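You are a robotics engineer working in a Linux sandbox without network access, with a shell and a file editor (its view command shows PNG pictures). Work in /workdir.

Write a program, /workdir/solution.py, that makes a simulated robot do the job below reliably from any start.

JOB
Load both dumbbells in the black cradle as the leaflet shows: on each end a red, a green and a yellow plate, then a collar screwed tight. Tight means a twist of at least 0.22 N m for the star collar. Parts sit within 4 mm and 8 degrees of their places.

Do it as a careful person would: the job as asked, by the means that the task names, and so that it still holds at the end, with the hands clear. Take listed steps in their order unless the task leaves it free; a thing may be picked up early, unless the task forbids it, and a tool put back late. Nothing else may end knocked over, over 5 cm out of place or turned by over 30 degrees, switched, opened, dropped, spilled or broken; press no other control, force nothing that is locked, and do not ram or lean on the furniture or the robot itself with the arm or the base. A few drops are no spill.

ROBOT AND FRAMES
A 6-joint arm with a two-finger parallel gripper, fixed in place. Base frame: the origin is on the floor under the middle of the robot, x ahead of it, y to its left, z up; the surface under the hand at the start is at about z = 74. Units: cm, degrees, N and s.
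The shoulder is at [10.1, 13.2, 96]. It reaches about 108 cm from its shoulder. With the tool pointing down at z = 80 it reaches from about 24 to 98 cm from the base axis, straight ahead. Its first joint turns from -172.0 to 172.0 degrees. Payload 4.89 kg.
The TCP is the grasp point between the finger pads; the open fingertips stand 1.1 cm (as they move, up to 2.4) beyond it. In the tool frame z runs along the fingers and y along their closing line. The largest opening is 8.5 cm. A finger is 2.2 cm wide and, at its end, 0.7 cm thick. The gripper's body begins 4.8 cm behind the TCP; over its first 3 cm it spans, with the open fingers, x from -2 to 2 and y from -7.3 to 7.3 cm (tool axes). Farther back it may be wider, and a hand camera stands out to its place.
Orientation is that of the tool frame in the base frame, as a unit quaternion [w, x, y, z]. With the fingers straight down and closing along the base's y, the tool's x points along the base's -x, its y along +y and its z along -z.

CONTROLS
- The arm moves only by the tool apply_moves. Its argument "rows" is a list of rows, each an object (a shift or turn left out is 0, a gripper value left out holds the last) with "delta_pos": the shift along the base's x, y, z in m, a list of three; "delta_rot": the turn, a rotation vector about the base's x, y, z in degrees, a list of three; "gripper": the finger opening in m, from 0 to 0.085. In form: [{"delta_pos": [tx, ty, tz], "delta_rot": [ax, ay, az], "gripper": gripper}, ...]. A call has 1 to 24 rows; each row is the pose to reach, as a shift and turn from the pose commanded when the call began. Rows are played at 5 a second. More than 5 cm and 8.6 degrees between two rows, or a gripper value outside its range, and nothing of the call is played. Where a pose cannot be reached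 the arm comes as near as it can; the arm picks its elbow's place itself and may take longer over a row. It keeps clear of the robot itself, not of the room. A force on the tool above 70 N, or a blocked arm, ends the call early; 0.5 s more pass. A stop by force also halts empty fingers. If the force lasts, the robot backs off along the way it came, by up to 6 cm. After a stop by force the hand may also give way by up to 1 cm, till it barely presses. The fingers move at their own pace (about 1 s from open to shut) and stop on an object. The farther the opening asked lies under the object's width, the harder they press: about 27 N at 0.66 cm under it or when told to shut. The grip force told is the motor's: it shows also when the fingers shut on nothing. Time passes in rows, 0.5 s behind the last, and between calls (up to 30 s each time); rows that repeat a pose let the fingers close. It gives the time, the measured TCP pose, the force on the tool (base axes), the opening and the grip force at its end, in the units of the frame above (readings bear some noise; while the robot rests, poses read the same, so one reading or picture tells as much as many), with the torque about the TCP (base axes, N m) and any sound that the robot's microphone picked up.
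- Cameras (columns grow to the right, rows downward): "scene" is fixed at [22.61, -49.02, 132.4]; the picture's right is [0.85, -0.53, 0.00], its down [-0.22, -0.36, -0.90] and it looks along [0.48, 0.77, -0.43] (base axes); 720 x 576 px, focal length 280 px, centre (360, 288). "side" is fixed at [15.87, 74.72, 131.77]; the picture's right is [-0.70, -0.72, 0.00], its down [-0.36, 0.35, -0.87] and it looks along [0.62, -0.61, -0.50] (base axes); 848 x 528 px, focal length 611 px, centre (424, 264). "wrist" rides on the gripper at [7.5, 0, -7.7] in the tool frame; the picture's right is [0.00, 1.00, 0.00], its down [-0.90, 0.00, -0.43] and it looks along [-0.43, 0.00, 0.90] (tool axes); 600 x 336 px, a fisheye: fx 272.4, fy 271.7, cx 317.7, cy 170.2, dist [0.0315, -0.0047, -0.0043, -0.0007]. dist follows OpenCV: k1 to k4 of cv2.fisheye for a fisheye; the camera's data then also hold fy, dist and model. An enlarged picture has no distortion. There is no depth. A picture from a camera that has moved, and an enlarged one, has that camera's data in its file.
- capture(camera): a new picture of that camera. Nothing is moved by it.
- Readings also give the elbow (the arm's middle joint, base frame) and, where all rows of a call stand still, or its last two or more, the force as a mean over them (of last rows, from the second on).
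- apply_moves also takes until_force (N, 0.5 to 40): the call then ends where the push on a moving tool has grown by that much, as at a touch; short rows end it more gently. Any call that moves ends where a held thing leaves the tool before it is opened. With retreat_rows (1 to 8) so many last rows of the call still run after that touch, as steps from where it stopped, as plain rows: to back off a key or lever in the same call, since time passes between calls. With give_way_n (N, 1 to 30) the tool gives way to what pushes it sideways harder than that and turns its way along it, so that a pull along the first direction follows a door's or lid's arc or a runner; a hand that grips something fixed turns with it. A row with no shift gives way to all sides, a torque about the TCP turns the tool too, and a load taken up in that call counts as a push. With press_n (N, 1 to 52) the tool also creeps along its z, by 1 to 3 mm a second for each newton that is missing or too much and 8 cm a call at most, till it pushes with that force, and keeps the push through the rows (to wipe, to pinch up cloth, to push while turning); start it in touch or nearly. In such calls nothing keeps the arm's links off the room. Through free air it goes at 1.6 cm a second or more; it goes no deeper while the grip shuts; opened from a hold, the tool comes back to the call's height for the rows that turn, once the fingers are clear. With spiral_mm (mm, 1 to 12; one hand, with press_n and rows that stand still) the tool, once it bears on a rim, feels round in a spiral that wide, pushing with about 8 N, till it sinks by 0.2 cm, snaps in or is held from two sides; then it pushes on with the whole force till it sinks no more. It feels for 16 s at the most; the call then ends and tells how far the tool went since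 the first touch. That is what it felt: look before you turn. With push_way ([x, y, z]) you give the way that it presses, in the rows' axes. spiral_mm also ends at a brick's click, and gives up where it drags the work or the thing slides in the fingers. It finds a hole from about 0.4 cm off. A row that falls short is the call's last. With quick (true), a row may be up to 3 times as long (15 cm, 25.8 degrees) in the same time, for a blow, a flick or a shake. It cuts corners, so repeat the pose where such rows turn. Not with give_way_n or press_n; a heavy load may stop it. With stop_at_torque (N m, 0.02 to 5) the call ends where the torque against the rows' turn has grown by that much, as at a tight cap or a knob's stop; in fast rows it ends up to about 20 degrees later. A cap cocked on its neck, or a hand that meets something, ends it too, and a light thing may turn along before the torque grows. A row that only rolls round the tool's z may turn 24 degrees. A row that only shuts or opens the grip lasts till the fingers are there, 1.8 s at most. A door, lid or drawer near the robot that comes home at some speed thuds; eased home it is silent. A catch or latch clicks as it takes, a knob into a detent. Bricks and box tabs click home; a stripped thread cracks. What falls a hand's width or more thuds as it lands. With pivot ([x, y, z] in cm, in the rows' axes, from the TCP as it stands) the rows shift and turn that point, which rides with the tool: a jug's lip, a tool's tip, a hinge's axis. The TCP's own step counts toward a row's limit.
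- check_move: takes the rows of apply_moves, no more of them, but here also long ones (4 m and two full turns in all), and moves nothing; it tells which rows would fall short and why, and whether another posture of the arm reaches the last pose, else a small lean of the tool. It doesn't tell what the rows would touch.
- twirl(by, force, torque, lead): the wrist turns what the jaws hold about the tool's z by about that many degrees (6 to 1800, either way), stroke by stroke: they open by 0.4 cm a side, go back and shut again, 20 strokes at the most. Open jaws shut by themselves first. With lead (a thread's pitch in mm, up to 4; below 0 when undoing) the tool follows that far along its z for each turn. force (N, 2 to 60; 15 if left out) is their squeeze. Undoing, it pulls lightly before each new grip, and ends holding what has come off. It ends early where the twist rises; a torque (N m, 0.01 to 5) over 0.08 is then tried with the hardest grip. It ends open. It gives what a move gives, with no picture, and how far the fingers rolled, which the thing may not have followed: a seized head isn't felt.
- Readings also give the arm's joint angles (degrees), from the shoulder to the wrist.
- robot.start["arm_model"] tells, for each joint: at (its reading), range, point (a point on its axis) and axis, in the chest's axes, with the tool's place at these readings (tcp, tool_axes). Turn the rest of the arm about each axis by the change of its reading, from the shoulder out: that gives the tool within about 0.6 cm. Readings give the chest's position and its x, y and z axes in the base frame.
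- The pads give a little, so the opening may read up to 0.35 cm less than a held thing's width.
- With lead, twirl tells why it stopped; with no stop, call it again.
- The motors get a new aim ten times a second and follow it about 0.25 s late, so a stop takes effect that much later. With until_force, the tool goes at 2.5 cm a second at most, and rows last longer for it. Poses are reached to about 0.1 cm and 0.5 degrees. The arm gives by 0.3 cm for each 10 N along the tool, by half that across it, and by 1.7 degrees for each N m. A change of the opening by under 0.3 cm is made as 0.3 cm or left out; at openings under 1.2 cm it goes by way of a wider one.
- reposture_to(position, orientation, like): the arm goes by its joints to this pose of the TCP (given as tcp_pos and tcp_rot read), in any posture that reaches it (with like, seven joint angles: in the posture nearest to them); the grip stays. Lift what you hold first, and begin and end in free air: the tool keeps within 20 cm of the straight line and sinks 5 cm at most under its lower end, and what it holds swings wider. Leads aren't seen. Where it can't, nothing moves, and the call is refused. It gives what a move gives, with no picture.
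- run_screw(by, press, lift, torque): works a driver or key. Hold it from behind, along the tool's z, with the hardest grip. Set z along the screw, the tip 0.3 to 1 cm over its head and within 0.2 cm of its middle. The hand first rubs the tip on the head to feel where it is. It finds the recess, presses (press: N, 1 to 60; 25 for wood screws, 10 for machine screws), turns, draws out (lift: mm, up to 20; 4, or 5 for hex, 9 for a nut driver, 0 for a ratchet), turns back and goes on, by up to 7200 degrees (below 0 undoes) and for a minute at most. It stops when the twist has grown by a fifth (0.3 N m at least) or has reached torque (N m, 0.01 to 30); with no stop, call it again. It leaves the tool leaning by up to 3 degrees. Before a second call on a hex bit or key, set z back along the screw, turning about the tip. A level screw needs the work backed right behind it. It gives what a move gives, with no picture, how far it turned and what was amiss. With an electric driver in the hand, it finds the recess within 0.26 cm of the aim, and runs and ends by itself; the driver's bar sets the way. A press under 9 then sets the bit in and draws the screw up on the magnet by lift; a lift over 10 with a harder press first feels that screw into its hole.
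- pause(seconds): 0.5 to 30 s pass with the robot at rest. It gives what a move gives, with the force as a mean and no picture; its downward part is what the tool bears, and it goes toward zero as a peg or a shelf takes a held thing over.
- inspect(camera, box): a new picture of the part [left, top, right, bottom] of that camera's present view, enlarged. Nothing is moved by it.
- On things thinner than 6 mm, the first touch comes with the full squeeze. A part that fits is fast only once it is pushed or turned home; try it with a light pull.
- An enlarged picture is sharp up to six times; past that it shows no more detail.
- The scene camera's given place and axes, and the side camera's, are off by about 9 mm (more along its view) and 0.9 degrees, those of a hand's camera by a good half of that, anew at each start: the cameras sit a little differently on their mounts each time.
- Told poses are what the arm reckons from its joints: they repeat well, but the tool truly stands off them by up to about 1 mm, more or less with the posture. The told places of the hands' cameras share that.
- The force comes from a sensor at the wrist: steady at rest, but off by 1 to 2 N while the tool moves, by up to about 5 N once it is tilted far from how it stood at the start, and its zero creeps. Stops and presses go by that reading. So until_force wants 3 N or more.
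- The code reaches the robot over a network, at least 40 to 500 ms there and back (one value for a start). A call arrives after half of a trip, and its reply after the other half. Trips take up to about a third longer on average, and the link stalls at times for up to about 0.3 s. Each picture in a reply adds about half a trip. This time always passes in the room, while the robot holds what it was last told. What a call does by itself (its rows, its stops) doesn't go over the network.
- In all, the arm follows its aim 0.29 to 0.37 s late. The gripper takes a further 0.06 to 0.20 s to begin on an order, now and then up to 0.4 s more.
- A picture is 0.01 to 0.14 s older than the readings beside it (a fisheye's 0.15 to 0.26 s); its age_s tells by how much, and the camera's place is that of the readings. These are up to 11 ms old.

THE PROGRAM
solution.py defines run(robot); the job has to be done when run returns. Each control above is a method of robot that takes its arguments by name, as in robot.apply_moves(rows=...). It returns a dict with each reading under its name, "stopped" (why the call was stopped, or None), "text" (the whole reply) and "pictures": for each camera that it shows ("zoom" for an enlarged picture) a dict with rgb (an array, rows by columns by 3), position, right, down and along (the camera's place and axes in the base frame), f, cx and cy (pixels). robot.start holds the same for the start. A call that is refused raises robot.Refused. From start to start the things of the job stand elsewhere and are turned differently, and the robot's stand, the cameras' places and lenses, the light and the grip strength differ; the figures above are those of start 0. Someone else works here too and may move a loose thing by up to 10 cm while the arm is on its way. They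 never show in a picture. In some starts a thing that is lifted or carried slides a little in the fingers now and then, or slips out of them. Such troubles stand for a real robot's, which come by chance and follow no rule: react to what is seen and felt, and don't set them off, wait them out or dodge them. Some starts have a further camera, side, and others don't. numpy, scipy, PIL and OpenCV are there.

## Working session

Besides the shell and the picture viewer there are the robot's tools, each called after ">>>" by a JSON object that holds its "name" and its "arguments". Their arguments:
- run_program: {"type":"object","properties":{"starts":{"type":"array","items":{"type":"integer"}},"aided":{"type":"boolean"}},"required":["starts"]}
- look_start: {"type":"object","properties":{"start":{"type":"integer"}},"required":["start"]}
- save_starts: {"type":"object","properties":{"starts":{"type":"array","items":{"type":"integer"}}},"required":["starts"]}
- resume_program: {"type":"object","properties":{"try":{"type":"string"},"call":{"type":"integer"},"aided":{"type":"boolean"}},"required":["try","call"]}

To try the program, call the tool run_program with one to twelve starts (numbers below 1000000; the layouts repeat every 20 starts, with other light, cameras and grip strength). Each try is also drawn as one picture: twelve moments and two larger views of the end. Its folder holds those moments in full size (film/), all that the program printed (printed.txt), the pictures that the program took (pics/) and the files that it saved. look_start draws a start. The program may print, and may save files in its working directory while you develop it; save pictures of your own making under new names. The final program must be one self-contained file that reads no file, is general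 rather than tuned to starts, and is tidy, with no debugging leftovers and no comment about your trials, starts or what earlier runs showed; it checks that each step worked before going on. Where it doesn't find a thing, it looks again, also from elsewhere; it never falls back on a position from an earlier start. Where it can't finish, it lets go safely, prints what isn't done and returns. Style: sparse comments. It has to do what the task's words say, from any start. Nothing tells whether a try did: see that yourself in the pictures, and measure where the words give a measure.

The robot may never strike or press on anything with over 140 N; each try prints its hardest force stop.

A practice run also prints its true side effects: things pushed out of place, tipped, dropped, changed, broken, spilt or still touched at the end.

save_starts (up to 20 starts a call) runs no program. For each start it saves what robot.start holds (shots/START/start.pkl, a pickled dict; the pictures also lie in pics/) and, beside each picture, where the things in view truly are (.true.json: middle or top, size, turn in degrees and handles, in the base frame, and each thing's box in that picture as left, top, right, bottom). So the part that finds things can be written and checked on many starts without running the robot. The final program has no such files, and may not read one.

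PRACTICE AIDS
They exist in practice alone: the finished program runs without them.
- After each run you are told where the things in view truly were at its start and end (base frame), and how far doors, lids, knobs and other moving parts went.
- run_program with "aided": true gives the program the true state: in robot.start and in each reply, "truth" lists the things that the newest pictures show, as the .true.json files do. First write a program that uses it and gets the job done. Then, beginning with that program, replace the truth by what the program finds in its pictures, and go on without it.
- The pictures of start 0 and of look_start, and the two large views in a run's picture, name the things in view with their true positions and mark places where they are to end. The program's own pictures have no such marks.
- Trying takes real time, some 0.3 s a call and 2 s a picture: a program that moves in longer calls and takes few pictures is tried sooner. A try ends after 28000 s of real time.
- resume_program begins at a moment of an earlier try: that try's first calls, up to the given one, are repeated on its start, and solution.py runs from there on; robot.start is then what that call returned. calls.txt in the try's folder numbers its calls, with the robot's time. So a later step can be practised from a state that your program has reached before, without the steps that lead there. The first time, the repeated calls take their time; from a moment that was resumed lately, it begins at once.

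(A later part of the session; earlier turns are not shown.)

```bash
cd /workdir && cat src/e_arm.py src/f_room.py
```

```text
# ---------------------------------------------------------------- arm

def fingertip(opening):
    """How far the fingertips stand beyond the TCP."""
    return 2.4 - 5.7 * (1 - np.sqrt(1 - ((opening / 2 - 0.62) / 5.7) ** 2))


def hand(yaw, lean=0.0, roll=0.0):
    """Tool axes: fingers down, leaning so that the camera rises (lean) or sideways (roll)."""
    return rot(Z, yaw) @ rot(Y, lean) @ rot(X, roll) @ DOWN


def split_yaw(R):
    _, _, z, w = Rotation.from_matrix(R @ DOWN).as_quat()
    yaw = wrap(np.degrees(2 * np.arctan2(z, w)), 360)
    return yaw, Rotation.from_matrix(rot(Z, -yaw) @ R @ DOWN).as_rotvec()


def blend(a, b, t):
    """Orientation between a and b that never winds the wrist through its back."""
    (yaw_a, swing_a), (yaw_b, swing_b) = split_yaw(a), split_yaw(b)
    swing = Rotation.from_rotvec(swing_a + t * (swing_b - swing_a)).as_matrix()
    return rot(Z, yaw_a + t * (yaw_b - yaw_a)) @ swing @ DOWN


class Kinematics:
    def __init__(self, start):
        model = start['arm_model']
        self.used = [i for i, axis in enumerate(model['axis']) if np.any(axis)]
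        chest = np.array(start['chest axes'], float).T
        origin = np.array(start['chest position'], float)
        self.zero = np.array(model['at'])[self.used]
        self.low, self.high = np.array(model['range'])[self.used].T + [[3], [-3]]
        self.points = np.array(model['point'])[self.used] @ chest.T + origin
        self.axes = np.array([unit(chest @ model['axis'][i]) for i in self.used])
        self.tcp, self.tool = chest @ model['tcp'] + origin, chest @ np.array(model['tool_axes']).T

    def forward(self, q):
        turns = Rotation.from_rotvec(self.axes * (q - self.zero)[:, None], degrees=True).as_matrix()
        R, t, points, axes = np.eye(3), np.zeros(3), [], []
        for turn, point, axis in zip(turns, self.points, self.axes):
            points.append(R @ point + t)
            axes.append(R @ axis)
            R, t = R @ turn, t + R @ (point - turn @ point)
        return R @ self.tcp + t, R @ self.tool, np.array(points), np.array(axes)

    def inverse(self, p, R, q):
        last = np.inf
        for count in range(40):
            tcp, tool, points, axes = self.forward(q)
            error = np.r_[p - tcp, 30 * np.radians(turn_between(tool, R))]
            size = np.linalg.norm(error)
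            if size < 0.05:
                return q
            if count > 8 and size > 0.97 * last:
                break
            J, last = np.r_[np.cross(axes, tcp - points).T, 30 * axes.T], size
            step = np.degrees(np.linalg.solve(J.T @ J + 0.5 * np.eye(len(q)), J.T @ error))
            q = np.clip(q + step * min(1, 25 / abs(step).max()), self.low, self.high)
        return None

    def posture(self, p, R, q=None):
        """Joint angles for a pose in the base frame, or None where it is out of easy reach; q is a guess."""
        if q is None:
            q, swing = self.zero.copy(), np.degrees(np.arctan2(p[1], p[0]) - np.arctan2(self.tcp[1], self.tcp[0]))
            q[0] += swing
            q[-1] += swing - split_yaw(R)[0] + split_yaw(self.tool)[0]
        q = self.inverse(p, R, q)
        return q if q is not None and q[0] > MAST_HEADING and q[2] < 148 and 15 < q[4] < 165 else None


class Arm:
    """Moves the tool in the bench frame. p and R are the pose aimed at, at and axes the measured one."""

    def __init__(self, robot):
        self.robot, self.frame, self.eye, self.fault = robot, Frame(), np.zeros(6), None
        self.kinematics = Kinematics(robot.start)
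        self.read(robot.start)
        self.sync()

    def read(self, reply):
        self.reply = reply
        w, x, y, z = reply['tcp_rot']
        self.at = self.frame.local(reply['tcp_pos'])
        self.axes = self.frame.R.T @ Rotation.from_quat([x, y, z, w]).as_matrix()
        self.force = np.array(reply.get('mean force', reply['wrist_force'])) @ self.frame.R
        self.torque = np.array(reply['ft_torque']) @ self.frame.R
        self.opening = reply['gripper_width']

    def sync(self):
        self.p, self.R = self.at.copy(), self.axes.copy()

    def use_frame(self, frame):
        self.frame = frame
        self.read(self.reply)
        self.sync()

    def joints(self, p, R, guess=None):
        return self.kinematics.posture(self.frame.world(p), self.frame.R @ R, guess)

    def row(self, p, R, opening=None):
        row = {'delta_pos': (self.frame.R @ (p - self.p) / 100).tolist(),
               'delta_rot': (self.frame.R @ turn_between(self.R, R)).tolist()}
        return row if opening is None else {**row, 'gripper': opening / 100}

    def play(self, poses, **options):
        """Plays (p, R, opening) poses; tells whether all of them ran, and keeps why not in fault."""
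        for first in range(0, len(poses), 24):
            chunk = poses[first:first + 24]
            try:
                self.read(self.robot.apply_moves(rows=[self.row(*pose) for pose in chunk], **options))
                short = any(key.startswith('out of reach') for key in self.reply)
                self.fault = self.reply['stopped'] or ('the arm fell short' if short else None)
            except self.robot.Refused as refusal:
                self.fault = f'a move was refused: {refusal}'
            if self.fault:
                self.sync()
                return False
            self.p, self.R = chunk[-1][:2]
        return True

    def line(self, start, end, opening=None, step=4.0):
        """Rows from one (p, R) to another, easing in and out."""
        (p0, R0), (p1, R1) = start, end
        turn = sum(np.linalg.norm(turn_between(blend(R0, R1, t), blend(R0, R1, t + 0.25)))
                   for t in (0, 0.25, 0.5, 0.75))
        length = max(np.linalg.norm(p1 - p0) / step, turn / 7.5)
        count = int(np.ceil(length + (1.5 if length > 1.5 else 1e-6)))
        speed = np.minimum(np.minimum(np.arange(count) + 1, count - np.arange(count)) / 2, 1)
        return [(p0 + t * (p1 - p0), blend(R0, R1, t), opening) for t in np.cumsum(speed) / speed.sum()]

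    def move(self, p=None, R=None, opening=None, step=4.0, rest=0, **options):
        end = self.p if p is None else np.array(p, float), self.R if R is None else R
        poses = self.line((self.p, self.R), end, opening, step)
        return self.play(poses + poses[-1:] * rest, **options)

    def go(self, p=None, R=None, opening=None, step=4.0, rest=1):
        """A move through free air."""
        if not self.move(p, R, opening, step, rest):
            raise Trouble(self.fault)
        self.sync()

    def inward(self, p):
        return unit((self.frame.local(self.kinematics.points[0]) - p) * (1, 1, 0))

    def overhead(self, p, R, height=SAFE_Z):
        """The point above p, drawn in toward the robot as far as reach demands."""
        for pull in range(0, 13, 2):
            point = vec(*p[:2], max(height, p[2])) + pull * self.inward(p)
            if self.joints(point, R) is not None:
                return point
        return vec(*p[:2], max(height, p[2]))

    def can_follow(self, stops):
        """Whether the arm can go from one (p, R) to the next without stretching out more than at the ends."""
        q, elbows = None, []
        for a, b in zip(stops, stops[1:]):
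            for p, R, _ in self.line(a, b)[::2]:
                q = self.joints(p, R, q)
                if q is None:
                    return False
                elbows.append(q[2])
        return min(elbows) >= min(25, elbows[0] - 3, elbows[-1] - 3)

    def route(self, start, end):
        """Stops between two (p, R): by way of points nearer to the robot, or of an upright hand, where need be."""
        (p0, R0), (p1, R1) = start, end
        for upright in (False, True):
            for pull in (0, 7, 14, 21):
                a, b = p0 + pull * self.inward(p0), p1 + pull * self.inward(p1)
                middle = [(a, hand(split_yaw(R0)[0])), (b, hand(split_yaw(R1)[0]))] * upright
                stops = [(a, R0)] * (pull > 0) + middle + [(b, R1)] * (pull > 0) + [end]
                if self.can_follow([start, *stops]):
                    return stops
        return [end]

    def can_go(self, path, R):
        """Whether the robot's own check passes the way from here to a point overhead, and on along a path."""
        stops = [(self.overhead(self.p, self.R), self.R)]
        stops += self.route(stops[0], (path[0], R))
        poses = [pose for a, b in zip(stops, stops[1:]) for pose in self.line(a, b)]
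        poses = poses[::len(poses) // 18 + 1] + [(p, R) for p in path]
        return 'would fall short' not in self.robot.check_move(rows=[self.row(*pose) for pose in poses])

    def cross(self, p, R, opening=None, step=4.0, rest=0):
        stops = self.route((self.p, self.R), (p, R))
        for stop in stops:
            self.go(*stop, opening, step, rest if stop is stops[-1] else 0)

    def rise(self, height=SAFE_Z):
        if self.p[2] < height - 1:
            self.go(self.overhead(self.p, self.R, height), rest=0)

    def travel(self, p, R, opening=None, height=SAFE_Z, rest=1):
        """Up, across and down to a pose."""
        self.rise(height)
        if p[2] < height - 1:
            self.cross(self.overhead(p, R, height), R, opening)
            self.go(p, R, opening, rest=rest)
        else:
            self.cross(p, R, opening, rest=rest)

    def grip(self, opening):
        self.play([(self.p, self.R, opening)] * 4)

    def press(self, p, limit, step):
        """Moves toward p till something pushes back with about the limit; gives that push."""
        start, R, way, free = self.p, self.R, unit(p - self.p), self.force.copy()
        push, touched = 0.0, False
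        for _ in range(20):
            left = (p - self.p) @ way
            if push > 0.7 * limit or left < 0.02:
                break
            if touched or push > 0.3 * limit:
                touched = False
                if not self.move(self.p + way * min(left, (limit - push) / STIFFNESS + 0.02), rest=2):
                    raise Trouble(self.fault)
            elif not self.move(p, step=step, rest=2, until_force=limit):
                if 'as was asked' not in self.fault:
                    raise Trouble(self.fault)
                self.p, self.R, touched = start + way * ((self.at - start) @ way), R, True
            push = float((free - self.force) @ way)
        return push

    def view(self, box=None):
        """A new wrist picture, whole or enlarged."""
        if box is None:
            picture = self.robot.capture(camera='wrist')['pictures']['wrist']
        else:
            picture = self.robot.inspect(camera='wrist', box=box)['pictures']['zoom']
        return View(picture, self.frame, self.eye, placed(finger_parts(self.opening), self.at, self.axes))


# ---------------------------------------------------------------- room for the hand

def hand_balls(opening):
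    """Balls (x, y, z, radius) that cover the gripper and its camera, in the tool frame."""
    w, tip = opening / 2, fingertip(opening)
    half = [(x, w + 0.35, z, 0.5) for x in (-0.7, 0.7) for z in tip - np.arange(0.4, 3.8, 0.8)]
    half += [(x, y, z, r) for x in (-0.7, 0.7) for y, z, r in (
        (w + 1.0, tip - 4.2, 1.0), (w + 2.0, tip - 5.3, 1.2), (4.2 + 0.35 * w, -5.4, 1.7), (4.6 + 0.25 * w, -8, 1.8))]
    body = [(0, 0, z, 4.5) for z in (-9.5, -13, -16.5, -20)] + [(8.2, 0, -9.2, 3), (5, 0, -12, 2.5), (-5, 0, -10, 2)]
    return np.array(half + [(x, -y, z, r) for x, y, z, r in half] + body)


def wrist_balls(arm, q):
    """Balls that cover the wrist joints and the forearm, in the bench frame."""
    tcp, tool, points, axes = arm.kinematics.forward(q)
    last = tcp - 24.2 * tool[:, 2]
    middle = last + axes[4] * ((points[3] - last) @ axes[4])
    first = middle + axes[3] * (((points[0] - middle) @ axes[3]))
    elbow = points[2] + axes[3] * ((first - points[2]) @ axes[3])
    links = ((tcp - 20 * tool[:, 2], last), (last, middle), (middle, first), (first, (first + elbow) / 2))
    centres = np.concatenate([np.linspace(a, b + 1.5 * unit(b - a), 5) for a, b in links])
    return np.c_[arm.frame.local(centres), np.full(len(centres), 4.7)]


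def rim_balls(radius, centre, axes):
    return np.c_[lathe([(0, radius - 0.5)], 20) @ axes.T + centre, np.full(20, 0.5)]


def swept(balls, path):
    steps = [p for a, b in zip(path, path[1:]) for p in np.linspace(a, b, int(np.linalg.norm(b - a) / 1.5) + 2)]
    return np.concatenate([balls + (*p, 0) for p in steps or path])


class Room:
    """Convex obstacles, and how far the arm keeps from them. The fingers may come down to the table."""

    def __init__(self, arm, parts, table):
        self.arm = arm
        self.table, *self.hulls = [np.unique(ConvexHull(part).equations.round(4), axis=0) for part in (table, *parts)]

    def gap(self, balls):
        def nearest(balls, hull):
            return ((balls[:, :3] @ hull[:, :3].T + hull[:, 3]).max(1) - balls[:, 3]).min(initial=np.inf)

        return min(nearest(balls[balls[:, 3] > 1.1], self.table), *(nearest(balls, hull) for hull in self.hulls))

    def hand_gap(self, path, R, opening, least_ball=0.0):
        balls = hand_balls(opening)
        balls = balls[balls[:, 3] > least_ball]
        return self.gap(swept(np.c_[balls[:, :3] @ R.T, balls[:, 3]], path))

    def clearance(self, path, R, opening, least_ball=0.0):
        """Least gap along a path of TCP positions; minus infinity where the arm can't follow it."""
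        gap = self.hand_gap(path, R, opening, least_ball)
        for p in path:
            q = self.arm.joints(p, R)
            if q is None:
                return -np.inf
            gap = min(gap, self.gap(wrist_balls(self.arm, q)))
        return gap


@dataclass
class Grasp:
    """The tool's pose, the part's centre in the tool frame, the opening, and the point to come from."""
    p: np.ndarray
    R: np.ndarray
    hold: np.ndarray
    opening: float
    near: np.ndarray


def best_grasp(room, centre, options, enough=1.5, shift=None):
    """The roomiest of the options (R, hold, opening, way back, cost), and its gap less its cost.

    With a shift, the hand also has to go that way before it leaves."""
    best, worth = None, -np.inf
    for R, hold, opening, way, cost in sorted(options, key=lambda option: option[-1]):
        p = centre - R @ hold
        if worth >= enough - cost:
            break
        if room.hand_gap([p], R, opening) > max(0.15, worth + cost):
            near = p + 9 * way
            path = [room.arm.overhead(near, R), near, p] + ([] if shift is None else [p + shift, near + shift])
            gap = room.clearance(path, R, opening)
            if gap > 0.15 and min(gap, enough) - cost > worth and room.arm.can_go(path, R):
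                best, worth = Grasp(p, R, hold, opening, near), min(gap, enough) - cost
    return best, worth


def bar_options(yaw):
    for turn in (90, -90):
        for roll in (0, 8, -8, 16, -16):
            for opening in (5.5, 4.2):
                sink = (opening / 2 + 0.7) * np.sin(np.radians(abs(roll)))
                hold = vec(0, 0, fingertip(2.8) - (BAR_LYING_Z - 0.5 - sink))
                yield hand(wrap(yaw + turn, 360), 0, roll), hold, opening, Z, abs(roll) / 40 + (5.5 - opening) / 8


def collar_hold(lean):
    """Centre of a collar in the tool frame, when a finger's low corner just clears the table."""
    R = hand(0, lean)
    corner = vec(-1.1 if lean >= 0 else 1.1, 0, fingertip(COLLAR_TIPS))
    aside = 1.1 * (1 - abs(lean) / 45) * (-1 if lean >= 0 else 1)
    return corner + vec(aside, 0, COLLAR_H / 2 - 0.3) @ R


def collar_options(yaw, leans, turns, openings, prefer=0.0):
    for lean, turn, opening in product(leans, turns, openings):
        heading = wrap(yaw + turn, 360)
        cost = abs(heading - prefer) / 900 + (abs(lean) - abs(leans[0])) / 300 + (openings[0] - opening)
        R = hand(heading, lean)
        for way in (Z, -R[:, 2])[:1 + (abs(lean) > 20)]:
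            yield R, collar_hold(lean), opening, way, cost + 0.1 * (way is not Z) + 0.3 * (turn % 30 > 0)


def mounting_options(yaw, prefer=0.0):
    return collar_options(yaw, [COLLAR_LEAN], range(30, 360, 60), [7.0], prefer)


def moving_options(yaw):
    return collar_options(yaw, (0, 15, -15, 30, -28, 45, 55), range(0, 360, 15), (7.0, 6.6))


def bore_options(thick):
    """Ways to set the shut fingertips, by their lower corner, into the bore of a lying part."""
    for yaw, lean, roll in product(range(-165, 166, 15), (25, 40, 55, -25, 12, -12, 0), (0, 12, -12)):
        R = hand(yaw, lean, roll)
        hold = vec(-np.clip(lean / 25, -1.1, 1.1), 0, fingertip(0)) + (0.6 - thick / 2) * Z @ R
        for way in (Z, -R[:, 2])[:1 + (abs(lean) > 20)]:
            yield R, hold, 0, way, (abs(lean - 30) + abs(roll)) / 150


def plate_hold(plate, tilt, shallow=0.0):
    """Centre of a plate in the tool frame, when it hangs under the middle of the pads of a tilted hand."""
    return 0.9 * Z + rot(Y, tilt) @ Z * (plate.tips + 1.5 + shallow)


def pinch_options(plate, axes):
    """Ways to take a plate by its faces, however it stands."""
    for flip, angle in product((0, 180), range(0, 360, 10)):
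        R = axes @ rot(Z, flip) @ rot(Y, angle)
        for skew, shallow in product((25, 40, 0, -30), (0, 0.5, 1)) if R[2, 2] < 0.1 else ():
            cost = abs(skew - 25) / 120 + shallow / 3 + abs(split_yaw(R)[0]) / 900 + (1 + R[2, 2]) / 3
            yield R, plate_hold(plate, skew, shallow), plate.thick + 1.6, -R[:, 2], cost


def wall_options(plate, axes):
    """Ways to take a lying plate with one finger in its bore and the other outside its rim."""
    up = axes[:, 1] * np.sign(axes[2, 1])
    slant = Rotation.align_vectors([up], [Z])[0].as_matrix()
    depth = fingertip(plate.radius - 0.8) - plate.thick / 2 + 0.25
    for yaw, side in product(range(-150, 151, 15), (-1, 1)) if up[2] > 0.75 else ():
        yield slant @ hand(yaw), vec(0, side * (plate.radius + 0.85) / 2, depth), plate.radius + 0.15, up, abs(yaw) / 400
```

```bash
cd /workdir && cat src/g_bench.py src/z_run.py dev/dbg.py
```

```text
# ---------------------------------------------------------------- what stands where

def look_pose(target, distance, yaw, tilt):
    R = hand(yaw, CAMERA_TILT - 11 - tilt)
    return target + distance * rot(Z, yaw) @ rot(Y, -tilt) @ Z - R @ CAMERA_AT, R


def distinct(spotted, apart):
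    """The best of (score, position, ...) items that lie close together, best first."""
    kept = []
    for item in sorted(spotted, key=lambda item: -item[0]):
        if all(np.linalg.norm(item[1] - other[1]) > apart for other in kept):
            kept.append(item)
    return kept


class Bench:
    """Looks at the bench and keeps track of the parts."""
    PLACES = [(-3, -30), (10, 0), (-14, 0), (-3, 30), (-16, 30), (-16, -30), (16, -30), (0, -14), (0, 14), (16, 30)]

    def __init__(self, arm):
        self.arm, self.wood, self.leaflet, self.edge, self.free = arm, None, None, None, None
        self.lying_bars, self.lying_collars, self.racked, self.doubted, self.strays = [], [], [], [], []
        self.cradled, self.loaded, self.collared = {}, {end: {} for end in ENDS}, []

    def look(self, target, distance, yaw=0, tilt=15, box=None):
        for more, share in product(range(0, 41, 8), (1, 0.6, 0.3)):
            p, R = look_pose(vec(*target), distance, yaw * share, tilt + more)
            if self.arm.joints(p, R) is not None:
                self.arm.travel(p, R, 8.5, min(SAFE_Z, p[2]), rest=2)
                return self.arm.view(box)
        raise Trouble('a place is out of sight')

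    def rebase(self, views, shift, yaw):
        self.arm.use_frame(self.arm.frame.moved(shift, yaw))
        for view in views:
            view.rebase(shift, yaw)
            view.mount(self.arm.eye)

    def refine(self, views, reaches):
        shift, yaw, self.arm.eye, found = calibrate(views, self.arm.eye, reaches)
        self.rebase(views, shift, yaw)
        note('calibrated', self.arm.frame.origin, self.arm.frame.yaw, self.arm.eye, found)  #dbg
        if found < 0.6:
            raise Trouble('the cradle was not made out')

    def locate(self, pictures):
        """Sets the bench frame and the camera's mounting, and takes stock."""
        arm = self.arm
        score, frame = find_bench(pictures)
        if score < 0.004:
            raise Trouble('the cradle and its racks were not seen')
        arm.use_frame(frame)
        views = [self.look((0, 0, 0), 45, box=WIDE_ZOOM)]
        x, y, z, yaw = rough_cradle(views[0])[1]
        self.rebase(views, (x, y, z), yaw)
        for yaw, tilt in ((90, 40), (70, 10), (0, 45), (-70, 10), (-90, 40)):
            views.append(self.look((0, 0, 5), 33, yaw, tilt, WIDE_ZOOM))
        self.refine(views, (36, 28, 20, 14, 9, 6, 4, 3, 2))
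        wide = []
        for x, y in self.PLACES[:4]:
            wide.append(self.look((x, y, 0), 39))
            if y == 0:
                views.append(arm.view(WIDE_ZOOM))
        self.refine(views + wide, (5, 4, 3, 2, 2))
        self.wood = table_warmth(wide[2])
        self.edge = find_table_edge(wide[2], self.wood)
        score, foot, yaw = find_leaflet(wide[1], self.wood)
        self.leaflet = (foot, yaw) if score > 0.5 else (vec(15, 0, 0), 0)
        note('edge, leaflet', self.edge, self.leaflet)  #dbg
        self.survey(wide)

    def look_round(self):
        """Wrist pictures from high over the table, to either side and ahead."""
        arm, pictures = self.arm, []
        arm.use_frame(Frame())
        arm.eye = np.zeros(6)
        for yaw in (-30, 30, 0):
            arm.travel(rot(Z, yaw) @ vec(58, 0, 40), hand(yaw), 8.5, rest=2)
            pictures.append(arm.robot.capture(camera='wrist')['pictures']['wrist'])
        return pictures

    def survey(self, views=()):
        """Takes stock of all parts, looking from more places while some are missing."""
        for x in (BAR_X, -BAR_X):
            if x not in self.cradled:
                self.check_bar(x)
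        for side in (1, -1) if len(self.cradled) == 2 else ():
            self.check_stacks(side)
        views = list(views) or [self.look((x, y, 0), 39) for x, y in self.PLACES[:4]]
        self.racked = [(plate, p) for view, side in ((views[0], -1), (views[3], 1))
                       for plate in PLATES for _, p in spot_plates(view, plate, side)
                       if all(np.linalg.norm(p - place) > 1.5 for place in self.doubted)]
        self.strays, self.doubted, bars, collars, examined = [], [], [], [], []
        want_bars, want_collars = 2 - len(self.cradled), 4 - len(self.collared)
        for k, (x, y) in enumerate(self.PLACES):
            if k >= len(views):
                views.append(self.look((x, y, 0), 39))
            collars = distinct(collars + spot_collars(views[k], self.wood), 4)[:want_collars]
            bars = distinct(bars + spot_bars(views[k], self.wood), 10)[:want_bars] if want_bars else []
            if k >= 3:
                self.find_strays(views, examined)
                sure = sum(score > 0.45 for score, _, _ in collars)
                if len(bars) == want_bars and sure == want_collars and not any(map(self.missing, PLATES)):
                    break
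        self.lying_bars = [(p, yaw) for _, p, yaw in bars]
        self.lying_collars = [p for _, p, _ in collars]
        self.free = np.max([Plan(view, self.wood, 0).table for view in views], 0)
        note('racks', [(a.colour[0], p[1]) for a, p in self.racked])  #dbg
        note('stock', bars, collars)  #dbg

    def plates(self):
        """Every plate that is accounted for, as (plate, centre, axes)."""
        loaded = [(plate, vec(x, side * out, AXIS_Z - 0.1)) for (x, side), stack in self.loaded.items()
                  for plate, out in stack.items()]
        return [(plate, p, np.eye(3)) for plate, p in loaded + self.racked] + self.strays

    def missing(self, plate):
        return sum(kind == plate for kind, _, _ in self.plates()) < len(ENDS)

    def plate_parts(self, kinds=PLATES):
        return [plate_part(plate, 24) @ axes.T + p for plate, p, axes in self.plates() if plate in kinds]

    def fixtures(self, bars):
        racks = [box((RACK_X, side * 30.5, 1.5), (8, 26.6, 3)) for side in (-1, 1)]
        return cradle_parts() + racks + [part for x in bars for part in placed(bar_parts(), (x, 0, AXIS_Z))]

    def find_strays(self, views, examined):
        for plate in filter(self.missing, PLATES):
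            for score, place in distinct(spot_strays(views, plate, self.plate_parts([plate])), 5)[:3]:
                note('stray?', plate, score, place)  #dbg
                if self.missing(plate) and all(np.linalg.norm(place - p) > 3 for p in examined):
                    examined.append(place)
                    self.examine(plate, place)

    def examine(self, plate, place):
        """Looks at a place from three sides, and notes the plate that lies, leans or stands there."""
        views = [self.look((*place[:2], 3), 36, yaw, tilt, WIDE_ZOOM) for yaw, tilt in ((70, 38), (0, 10), (-70, 38))]
        cover = self.plate_parts() + self.fixtures(self.cradled)
        p, axes = pose_stray(views, plate, place, self.plate_parts([plate]), cover)
        p, axes, found = fit_plate(views, plate, p, axes, [1, 1, 1, 8, 8], (12, 8, 5, 3, 2), self.plate_parts([plate]))
        note('examined', plate, p, axes[:, 1], found)  #dbg
        if found > 0.4 and p[1] > -WORK_Y:
            self.strays.append((plate, p, axes))

    def table(self):
        x, slope = self.edge
        return np.array([(front, y, z) for y in (-90, 90) for front in (x + slope * y, 60) for z in (-3.5, 0)])

    def room(self, without=None, finished=False, more=()):
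        """The obstacles of now or of the time when the collars go on, but for the thing at one place."""
        def other(p):
            return without is None or np.linalg.norm(p - without) > 1

        foot, yaw = self.leaflet
        board = np.array([(x, y, z) for x, z in ((0, 0), (13.5, 27), (20, 0)) for y in (-22, 22)])
        parts = self.fixtures((BAR_X, -BAR_X) if finished else self.cradled) + placed([board], foot, rot(Z, yaw))
        parts += [box((0, -WORK_Y - 17, 2.5), (46, 30, 5)), *more]
        parts += [collar_part() @ rot(X, 90) + p for p in self.lying_collars if other(p)]
        for x, side in ENDS if finished else self.collared:
            parts.append(collar_part() + (x, side * COLLAR_SEAT, AXIS_Z))
        if finished:
            parts += [plate_part(plate, 16) + (x, side * plate.seat, AXIS_Z) for x, side in ENDS for plate in PLATES]
        else:
            parts += [plate_part(plate, 16) @ axes.T + p for plate, p, axes in self.plates() if other(p)]
            parts += [part for p, yaw in self.lying_bars if other(p) for part in placed(bar_parts(), p, rot(Z, yaw))]
        return Room(self.arm, parts, self.table())

    def free_spots(self):
        """Bare places on the front of the table, the roomiest first."""
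        room = ndimage.distance_transform_edt(self.free > 0.5) * Plan.cell
        spots = [(min(room[i, j], 7.5) - 0.02 * abs(y) - 0.1 * abs(x + 16), vec(x, y, COLLAR_H / 2))
                 for i, x in list(enumerate(Plan.xs))[::4] for j, y in list(enumerate(Plan.ys))[::4]
                 if x < 0 and abs(y) < 40 and room[i, j] > 4.5
                 and all(np.hypot(x - p[0], y - p[1]) > 9 for p in self.lying_collars)]
        return [p for _, p in distinct(spots, 3)]

    def refind_collar(self, k):
        """Looks for collar k round its last place; gives its position and yaw."""
        old, others = self.lying_collars[k], self.lying_collars[:k] + self.lying_collars[k + 1:]
        for yaw in (0, 60 * np.sign(old[1])):
            seen = spot_collars(self.look(old, 30, -yaw, 8 + abs(yaw) / 4), self.wood)
            note('collar', seen)  #dbg
            seen = [(found - np.linalg.norm(p - old) / 100, p, yaw) for found, p, yaw in seen
                    if np.linalg.norm(p - old) < 14 and all(np.linalg.norm(p - other) > 3 for other in others)]
            if seen:
                _, self.lying_collars[k], yaw = distinct(seen, 3)[0]
                return self.lying_collars[k], yaw
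        raise Trouble('a collar is not where it was')

    def refind_bar(self):
        """Looks for the next bar round its last place; gives its position and yaw."""
        old, yaw = self.lying_bars[0]
        view = self.look(old, 30, wrap(yaw, 180))
        for _, p, yaw in distinct(spot_bars(view, self.wood), 10):
            if np.linalg.norm(p - old) < 14:
                p, yaw, found = fit_lying(view, self.wood, bar_shine(), p, yaw, (7, 5, 3, 2, 2))
                note('bar', p, yaw, found)  #dbg
                if found > 0.5:
                    self.lying_bars[0] = p, yaw
                    return p, yaw
        raise Trouble('a bar is not where it was')

    def check_bar(self, x):
        """Notes whether a bar lies in the cradle at x, and how far along it lies off its place."""
        view, best = self.look((x, 0, AXIS_Z), 22, tilt=8), 0.45
        self.cradled.pop(x, None)
        for y in (0, 0.8, -0.8, 1.6, -1.6, 2.4, -2.4):
            p, yaw, found = fit_lying(view, self.wood, bar_shine(), vec(x, y, AXIS_Z), 0, (7, 5, 3, 2), cradle_parts())
            if found > best and abs(p[0] - x) < 0.6 and abs(yaw) < 3:
                best, self.cradled[x] = found, p[1]
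            note('cradled', x, p, yaw, found)  #dbg

    def check_stacks(self, side):
        """Notes which plates sit on the bars' ends of one side, and how far out."""
        view = self.look((0, side * 9.5, AXIS_Z), 30, tilt=12, box=WIDE_ZOOM)
        for x in (BAR_X, -BAR_X):
            before, self.loaded[x, side] = self.loaded[x, side], {}
            for plate in PLATES:
                p = spot_on_bar(view, plate, x, side)
                p, _, found = fit_plate([view], plate, p, np.eye(3), [0.3, 0.5, 0.1, 2, 2], (8, 5, 3, 2))
                note('stack', x, side, plate.colour, p, found)  #dbg
                if found < (0.35 if plate in before else 0.55):
                    break
                self.loaded[x, side][plate] = side * p[1]


def run(robot):
    robot = SPY.attach(robot)  #dbg
    job = Job(robot)
    try:
        job.work(list(robot.start['pictures'].values()))
    except Trouble as trouble:
        job.let_go()
        print(f'Not done: {job.undone()}; {trouble}.')
    else:
        print('Both dumbbells are loaded and their collars are tight.')
    SPY.finish(job)  #dbg
import pickle as _pk, time as _time, traceback as _tb
class Spy:
    def attach(s, robot):
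        s.r=robot; s.start=robot.start; s.Refused=robot.Refused; s.n=0; s.last=robot.start; s.tag=''; s.calls=0; s.log=open('log.txt','w'); s.truth=None; s.rep=open('replies.txt','w'); s.pos={}
        _pk.dump(robot.start,open('start.pkl','wb')); return s
    def finish(s, job):
        note('END')
    def __getattr__(s,name):
        f=getattr(s.r,name)
        def g(**kw):
            r=f(**kw); s.calls+=1
            if r.get('pictures') and name in('capture','inspect'):
                d={k:v for k,v in r.items() if k!='text'}; d['state']={k:v for k,v in s.last.items() if k not in('pictures','text','arm_model')}; d['kw']=kw; d['call']=s.calls
                fr=[x for x in _tb.walk_stack(__import__("sys")._getframe())]; d['tag']='/'.join(x[0].f_code.co_name for x in fr[:5] if x[0].f_code.co_name not in('view','g','look'))
                arm=[x[0].f_locals['self'] for x in fr if type(x[0].f_locals.get('self')).__name__=='Arm']
                if arm: d['cal']=(arm[0].frame.origin,arm[0].frame.yaw,arm[0].eye)
                d['pictures']={k:dict(v,rgb=cv2.imencode('.png',v['rgb'])[1]) for k,v in r['pictures'].items()}
                _pk.dump(d,open('shot_%03d.pkl'%s.n,'wb')); note('   shot',s.n,d['tag']); s.n+=1
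            if 'truth' in r:
                s.truth=r['truth']
            print(s.calls,name,{k:(len(v) if k=='rows' else v) for k,v in kw.items()},'t',r.get('clock'),'p',r.get('tcp_pos'),'F',r.get('wrist_force'),r.get('mean force'),'T',r.get('ft_torque'),'w',r.get('gripper_width'),'|',r.get('stopped'),'|',r.get('sound'),file=s.rep,flush=True)
            if 'truth' in r and 'tcp_pos' in r:
                near=sorted((np.linalg.norm(np.subtract(t['centre'],r['tcp_pos'])),k) for k,t in enumerate(r['truth']) if any(w in t['name'] for w in('plate','collar','bar')))
                if near and near[0][0]<25: t=r['truth'][near[0][1]]; print('      near',t['name'],t['centre'],t['yaw'],t['tilt'],file=s.rep,flush=True)
            if 'tcp_pos' in r: s.last=r
            st=r.get('stopped')
            if (st and 'until_force' not in kw) or r.get('sound') or (st and 'left' in st): note('   !!',st,'| sound:',r.get('sound'))
            return r
        return g
SPY=Spy()
def _f(v):
    if isinstance(v,(float,np.floating)): return '%.2f'%v
    if isinstance(v,np.ndarray): return '['+' '.join('%.2f'%x for x in v.ravel())+']'
    if isinstance(v,(list,tuple)): return '('+' '.join(_f(x) for x in v)+')'
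    if isinstance(v,Plate): return v.colour
    return str(v)
def note(*a,truth=None):
    s=' '.join(_f(v) for v in a)
    if truth and SPY.truth:
        arm,name=truth
        T=[(np.linalg.norm(arm.frame.local(t['centre'])-arm.at),k) for k,t in enumerate(SPY.truth) if name in t['name']]
        if T and min(T)[0]<12:
            t=SPY.truth[min(T)[1]]; c=arm.frame.local(t['centre'])
            s+=' T bench %s tool %s yaw %s tilt %s'%(_f(c),_f((c-arm.at)@arm.axes),t['yaw'],t['tilt'])
    print('%4d %6.1f'%(SPY.calls,SPY.last.get('clock',0)),s,file=SPY.log,flush=True)
```

```bash
cd /workdir && sed -n 1,330p src/h_job.py
```

```text
# ---------------------------------------------------------------- screwing

def collar_hand(side, turn):
    """Tool axes for a collar on a bar's end: leaning outward, and turned about the bar toward the robot."""
    return rot(Y, -turn) @ hand(-90 * side, COLLAR_LEAN - 90)


def arc(a, b):
    return np.linspace(a, b, int(abs(b - a) / 7.6) + 2)[1:]


class Spanner:
    """Works a collar with strokes of the hand about the bar; out is its distance from the bar's middle."""

    def __init__(self, arm, room, end):
        self.arm, self.side, self.out = arm, end[1], BAR_HALF
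        self.axis, self.hold, runs = vec(end[0], 0, AXIS_Z), collar_hold(COLLAR_LEAN), [[]]
        for turn in np.arange(-30, 81, 2.5):
            path = [self.pose(turn, out)[0] for out in (COLLAR_SEAT - 0.3, 15)]
            if room.clearance(path, collar_hand(self.side, turn), 7.0, 0.6) > 0.2:
                runs[-1].append(turn)
            else:
                runs.append([])
        turns = max(runs, key=len)
        if len(turns) < 10:
            raise Trouble('the end of a bar is out of reach')
        low = max(turns[0], min(-10, turns[-1] - 75))
        high = min(turns[-1], low + 75)
        self.first, self.last = (low, high)[::self.side]
        self.above = self.pose(np.clip(25, low, high), BAR_HALF + 3)[:2]

    def pose(self, turn, out, opening=None, sink=0.0):
        R = collar_hand(self.side, turn)
        return self.axis + (0, self.side * out, -sink) - R @ self.hold, R, opening

    def play(self, poses):
        if not self.arm.play(poses + poses[-1:] * 2):
            raise Trouble(self.arm.fault)

    def twist(self):
        """Torque on the tool against tightening."""
        arm = self.arm
        return self.side * (arm.torque + np.cross((arm.at - self.axis) / 100, arm.force))[1]

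    def stroke(self, begin, push):
        poses = [self.pose(t, self.out - PITCH * abs(t - begin) / 360 - push, 0) for t in arc(begin, self.last)]
        self.out -= PITCH * abs(self.last - begin) / 360
        return poses

    def start(self):
        """Turns a collar that stands on the bar's tip onto the thread; tells whether it then resists a pull."""
        arm = self.arm
        centre = arm.p + arm.R @ self.hold
        self.axis, self.out = centre * (1, 0, 1), self.side * centre[1]
        self.play(self.stroke(self.first, 0.05))
        self.play([self.pose(self.last, self.out + 0.1)])
        slack = arm.force
        self.play([self.pose(self.last, self.out + 0.45)])
        pull = self.side * (slack - arm.force)[1]
        note('started', self.out, self.axis, self.first, self.last, slack, arm.force, pull, truth=(arm, 'collar'))  #dbg
        if pull < 3:
            self.play([self.pose(t, self.out + 1.2) for t in (self.last, *arc(self.last, self.first))])
            return False
        self.out += 0.1
        self.play([self.pose(self.last, self.out)])
        return True

    def tighten(self, seat):
        """Runs the collar home from the end of a stroke, and turns on till the twist stays above the mark."""
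        arm, stiff = self.arm, 0
        arm.grip(7.0)
        self.hold = collar_hold(COLLAR_LEAN)
        begin, full = self.last - self.side * 30, self.last - self.side * min(abs(self.last - self.first), 60)
        while self.out > seat and stiff < 2:
            back = [self.pose(t, self.out, 7.0) for t in (*arc(self.last, begin), begin)]
            self.play(back + [self.pose(begin, self.out, 0)] * 2 + self.stroke(begin, 0.12))
            self.check_hold()
            twist, begin = self.twist(), full
            arm.grip(7.0)
            stiff = stiff + 1 if twist - self.twist() > TIGHT else 0
            note('stroke', self.out, twist - self.twist(), truth=(arm, 'collar'))  #dbg
        twists = []
        for _ in range(10):
            twists += self.wrench(full, max(self.out, seat))
            if np.mean(twists[-4:]) > 1.4 * TIGHT or len(twists) > 15 and np.mean(twists[-16:]) > 1.1 * TIGHT:
                return
        raise Trouble('the collar does not come tight')

    def wrench(self, begin, out):
        """One slow stroke that bears down a little; gives its twists, less what the open hand reads there."""
        turns, idle, twists = arc(begin, self.last), [], []
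        for turn in turns[::-1]:
            self.play([self.pose(turn, out, 7.0)])
            idle.insert(0, self.twist())
        self.play([self.pose(begin, out, 7.0)] * 2 + [self.pose(begin, out, 0)])
        for turn, zero in zip(turns, idle):
            self.play([self.pose(turn, out - 0.1, 0, 0.35)])
            twists.append(self.twist() - zero)
        note('wrench', out, np.array(twists), self.arm.opening, truth=(self.arm, 'collar'))  #dbg
        self.check_hold()
        self.arm.grip(7.0)
        return twists

    def check_hold(self):
        if self.arm.opening < COLLAR_WIDTHS[0]:
            raise Trouble('the collar is not on the bar')


# ---------------------------------------------------------------- the job

SEARCH = [(0, 0)] + [(0.3, angle) for angle in range(0, 360, 90)] + [(0.6, angle) for angle in range(30, 360, 60)]


class Job:
    def __init__(self, robot):
        self.arm = Arm(robot)
        self.bench = Bench(self.arm)
        self.taken, self.trouble = None, None
        self.unsettled, self.tight, self.checked = set(), set(), set()

    # ------------------------------------------------------------ handling

    def take(self, p, R, widths):
        """Goes round a part, shuts the fingers on it and remembers the place."""
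        arm = self.arm
        arm.go(R=R)
        arm.press(p, 9, 0.5)
        if np.linalg.norm(arm.p - p) > 0.3:
            raise Trouble('something is in the way of the fingers')
        self.close(widths)
        note('take', arm.opening, arm.force)  #dbg

    def close(self, widths):
        arm = self.arm
        opening = arm.opening
        arm.grip(0)
        self.taken = arm.p, arm.R, widths, opening
        self.check_hold()

    def check_hold(self):
        low, high = self.taken[2]
        if not low < self.arm.opening < high:
            raise Trouble('the part is not in the fingers')

    def release(self, opening):
        self.taken = None
        self.arm.grip(opening)

    def set_down(self, p, R, opening, height=SAFE_Z):
        arm = self.arm
        arm.travel(arm.overhead(p + 12 * Z, R, 0), R, height=height, rest=0)
        arm.go(p + 3.5 * Z, step=3)
        arm.press(p - 0.3 * Z, 5, 0.3)
        note('set down', p, arm.at - p)  #dbg
        self.check_hold()
        self.release(opening)

    def let_go(self):
        """Sets a part that is still held back where it was taken, opens the fingers and rises clear."""
        arm = self.arm
        arm.sync()
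        with suppress(Trouble):
            if self.taken:
                self.check_hold()
                p, R, _, opening = self.taken
                self.set_down(p, R, opening, 28)
        self.release(min(arm.opening + 0.8, 8.5))
        arm.move(arm.p - 3 * arm.R[:, 2], step=2)
        with suppress(Trouble):
            arm.rise()

    def feel_in(self, way, depth, enough, holds=lambda: True):
        """Presses a bore and a pin together: it follows the sideways push of their chamfers, or tries round about."""
        arm, start, R = self.arm, self.arm.p, self.arm.R
        for radius, angle in SEARCH:
            spot = start + radius * rot(way, angle) @ unit(np.cross(way, X))
            for _ in range(4):
                arm.go(spot, R, rest=2)
                free = arm.force
                arm.press(spot + depth * way, 5.5, 0.12)
                aside = np.cross(way, np.cross(arm.force - free, way))
                note('feel_in', spot - start, (arm.at - start) @ way, enough, arm.force - free)  #dbg
                if (arm.at - start) @ way > enough and holds():
                    return
                arm.go(spot + 0.2 * way, R)
                if np.linalg.norm(aside) < 1:
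                    break
                spot = spot + 0.1 * unit(aside)
        arm.go(start - way)
        raise Trouble('the bore was not found by feel')

    def touch(self, end, limit, force):
        """Pushes along a bar's end with a fingertip on either side of it; gives how far out they met something."""
        arm, (x, side) = self.arm, end
        for tilt in range(12, 45, 8):
            R = rot(Y, -tilt) @ hand(-90 * side, -30)
            origin = vec(x, 0, AXIS_Z) + rot(Y, -tilt) @ (0.4 * Z) - R @ (-1.1, 0, 2.3)
            start = origin + side * (15.2 if end in self.bench.collared else 14.3) * Y
            if arm.joints(vec(*start[:2], 21), R) is not None:
                break
        arm.travel(start, R, 3.2, 21)
        arm.press(origin + side * limit * Y, force, 0.3)
        met = side * (arm.at - origin)[1]
        note('touched', end, limit, met, arm.force)  #dbg
        arm.go(vec(arm.p[0], start[1], arm.p[2]), step=2)
        return met

    def plan_drag(self, centre, axes, radius, thick):
        """A fingertip's place in a lying part's bore, and the shift that draws the part toward the open."""
        room, rim = self.bench.room(centre), rim_balls(radius, centre + 0.2 * Z, axes)
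        shifts = [rot(Z, angle) @ X * length for angle in range(0, 360, 15) for length in (4, 7, 10)]
        shifts = [(room.gap(rim_balls(radius, centre + shift + 4 * Z, axes)), shift) for shift in shifts
                  if centre[0] + shift[0] > self.bench.edge[0] + radius]
        shifts = [item for item in shifts if room.gap(swept(rim, [0.3 * item[1], item[1]])) > 0]
        for _, shift in distinct(shifts, 2)[:8]:
            grasp, _ = best_grasp(room, centre, bore_options(thick), 1, shift)
            if grasp:
                return grasp, shift
        raise Trouble('a part lies where the hand has no room')

    def drag_out(self, centre, axes, radius, thick):
        """Draws a part that lies where it can't be gripped toward the open."""
        arm, (grasp, shift) = self.arm, self.plan_drag(centre, axes, radius, thick)
        note('drag', centre, shift, split_yaw(grasp.R))  #dbg
        arm.travel(grasp.near, grasp.R, 0)
        arm.go(grasp.p + 1.5 * Z)
        arm.press(grasp.p, 8, 0.2)
        arm.press(arm.p + shift, 25, 0.5)
        arm.go(arm.p + 1.5 * Z)
        arm.go(grasp.near + shift)
        self.bench.survey()

    # ------------------------------------------------------------ bars

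    def lay_bar(self, x):
        arm, bench = self.arm, self.bench
        if not bench.lying_bars:
            raise Trouble('a bar was not found')
        p, yaw = bench.refind_bar()
        grasp, _ = best_grasp(bench.room(p), p, bar_options(yaw))
        if grasp is None:
            raise Trouble('there is no room to take a bar')
        note('grasp', grasp.p, split_yaw(grasp.R), grasp.opening, _)  #dbg
        arm.travel(grasp.near, grasp.R, grasp.opening, rest=0)
        arm.go(grasp.p + 4 * Z, step=2, rest=2)
        now, _, found = fit_lying(arm.view(), bench.wood, bar_shine(), p, yaw, (6, 4, 3, 2))
        note('bar again', now, _, found, truth=(arm, 'bar'))  #dbg
        if found < 0.3 or np.linalg.norm(now - p) > 0.8:
            raise Trouble('a bar has been moved')
        self.take(grasp.p, grasp.R, BAR_WIDTHS)
        bench.lying_bars.pop(0)
        R = hand(90 * np.sign(split_yaw(grasp.R)[0]))
        arm.go(arm.p + 14 * Z, step=2)
        arm.cross(vec(x, 0, AXIS_Z + 5) - R @ grasp.hold, R, step=3)
        self.lower_bar(x, grasp.hold)

    def lower_bar(self, x, hold):
        arm = self.arm
        seat = vec(x, 0, AXIS_Z) - arm.R @ hold
        arm.go(seat + 2.2 * Z)
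        arm.press(seat - 0.8 * Z, 5, 0.2)
        note('lowered', arm.at - seat, arm.force, arm.torque, truth=(arm, 'bar'))  #dbg
        self.check_hold()
        self.release(5.5)
        arm.go(arm.p + 7 * Z)
        self.bench.check_bar(x)
        if x not in self.bench.cradled:
            raise Trouble('a bar does not lie in the cradle')

    def shift_bar(self, x):
        """Lifts a bar whose flange rides on the cradle, and lays it in again."""
        arm, R, hold = self.arm, hand(90), vec(0, 0, 0.7)
        p = vec(x, self.bench.cradled.pop(x), AXIS_Z + 0.4) - R @ hold
        arm.travel(p + 5 * Z, R, 5.5)
        self.take(p, R, BAR_WIDTHS)
        arm.go(arm.p + 2 * Z)
        self.lower_bar(x, hold)

    # ------------------------------------------------------------ plates

    def plan_tilt(self, plate, end, centre=None, hold=None):
        """The least tilt of the hand that serves the bar, and the rack too if a centre in it is given."""
        room, (x, side), best = self.bench.room(centre), end, (-np.inf, None)
        path = [vec(x, side * 15.2, 13 + plate.radius), vec(x, side * 15.2, AXIS_Z)]
        if centre is not None:
            path = [centre, vec(*centre[:2], 13 + plate.radius), *path]
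        for tilt in range(12, 43, 5):
            R = hand(0, -tilt)
            offset = R @ (plate_hold(plate, tilt) if hold is None else hold)
            along = [path[-1] - offset, vec(x, side * plate.release, AXIS_Z) - offset]
            gap = min(room.clearance([p - offset for p in path], R, 3.0),
                      room.clearance(along, R, plate.thick + 0.7, 1.5), 0.5)
            if gap > best[0] + 0.05:
                best = gap, tilt
        note('plate plan', centre, best)  #dbg
        if best[1] is None:
            raise Trouble(f'a {plate.colour} plate is out of reach')
        return best[1]

    def fetch_racked(self, plate, end):
        """Lifts a plate out of a rack; gives its centre in the tool frame."""
        arm, bench = self.arm, self.bench
        choices = [(np.sign(p[1]) != end[1], abs(p[1]), k) for k, (kind, p) in enumerate(bench.racked) if kind == plate]
        if not choices:
            raise Trouble(f'a {plate.colour} plate was not found')
        k = min(choices)[-1]
        centre = bench.racked[k][1]
        bench.doubted = [centre]
        tilt = self.plan_tilt(plate, end, centre)
        R, hold = hand(0, -tilt), plate_hold(plate, tilt)
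        arm.travel(vec(*centre[:2], 9.5 + plate.radius) - R @ hold, R, 3.0, 20, rest=2)
        now, axes, found = fit_plate([arm.view()], plate, centre, np.eye(3), [0.7, 0.7, 0.05, 3, 2], (9, 6, 4, 3, 2))
        note('racked', centre, now, turn_between(np.eye(3), axes), found)  #dbg
        if found < 0.4 or axes[1, 1] < 0.98:
            raise Trouble(f'a {plate.colour} plate does not stand in its slot')
        arm.go(now + (plate.radius - plate.tips + 1.5) * Z - R @ hold)
        self.take(now - R @ hold, R, plate.widths)
        bench.doubted = []
        bench.racked.pop(k)
        arm.go(vec(*now[:2], 13 + plate.radius) - R @ hold, step=2)
        return hold

    def plan_pinch(self, plate, centre, axes):
        room = self.bench.room(centre, more=[self.bench.table()])
        return best_grasp(room, centre, pinch_options(plate, axes), 0.8)[0]

    def approach_plate(self, plate, centre, axes, grasp, short):
        """Goes to a little short of a grasp and looks again; gives by how much the plate is off."""
        arm = self.arm
        arm.travel(grasp.near, grasp.R, grasp.opening, rest=0)
```

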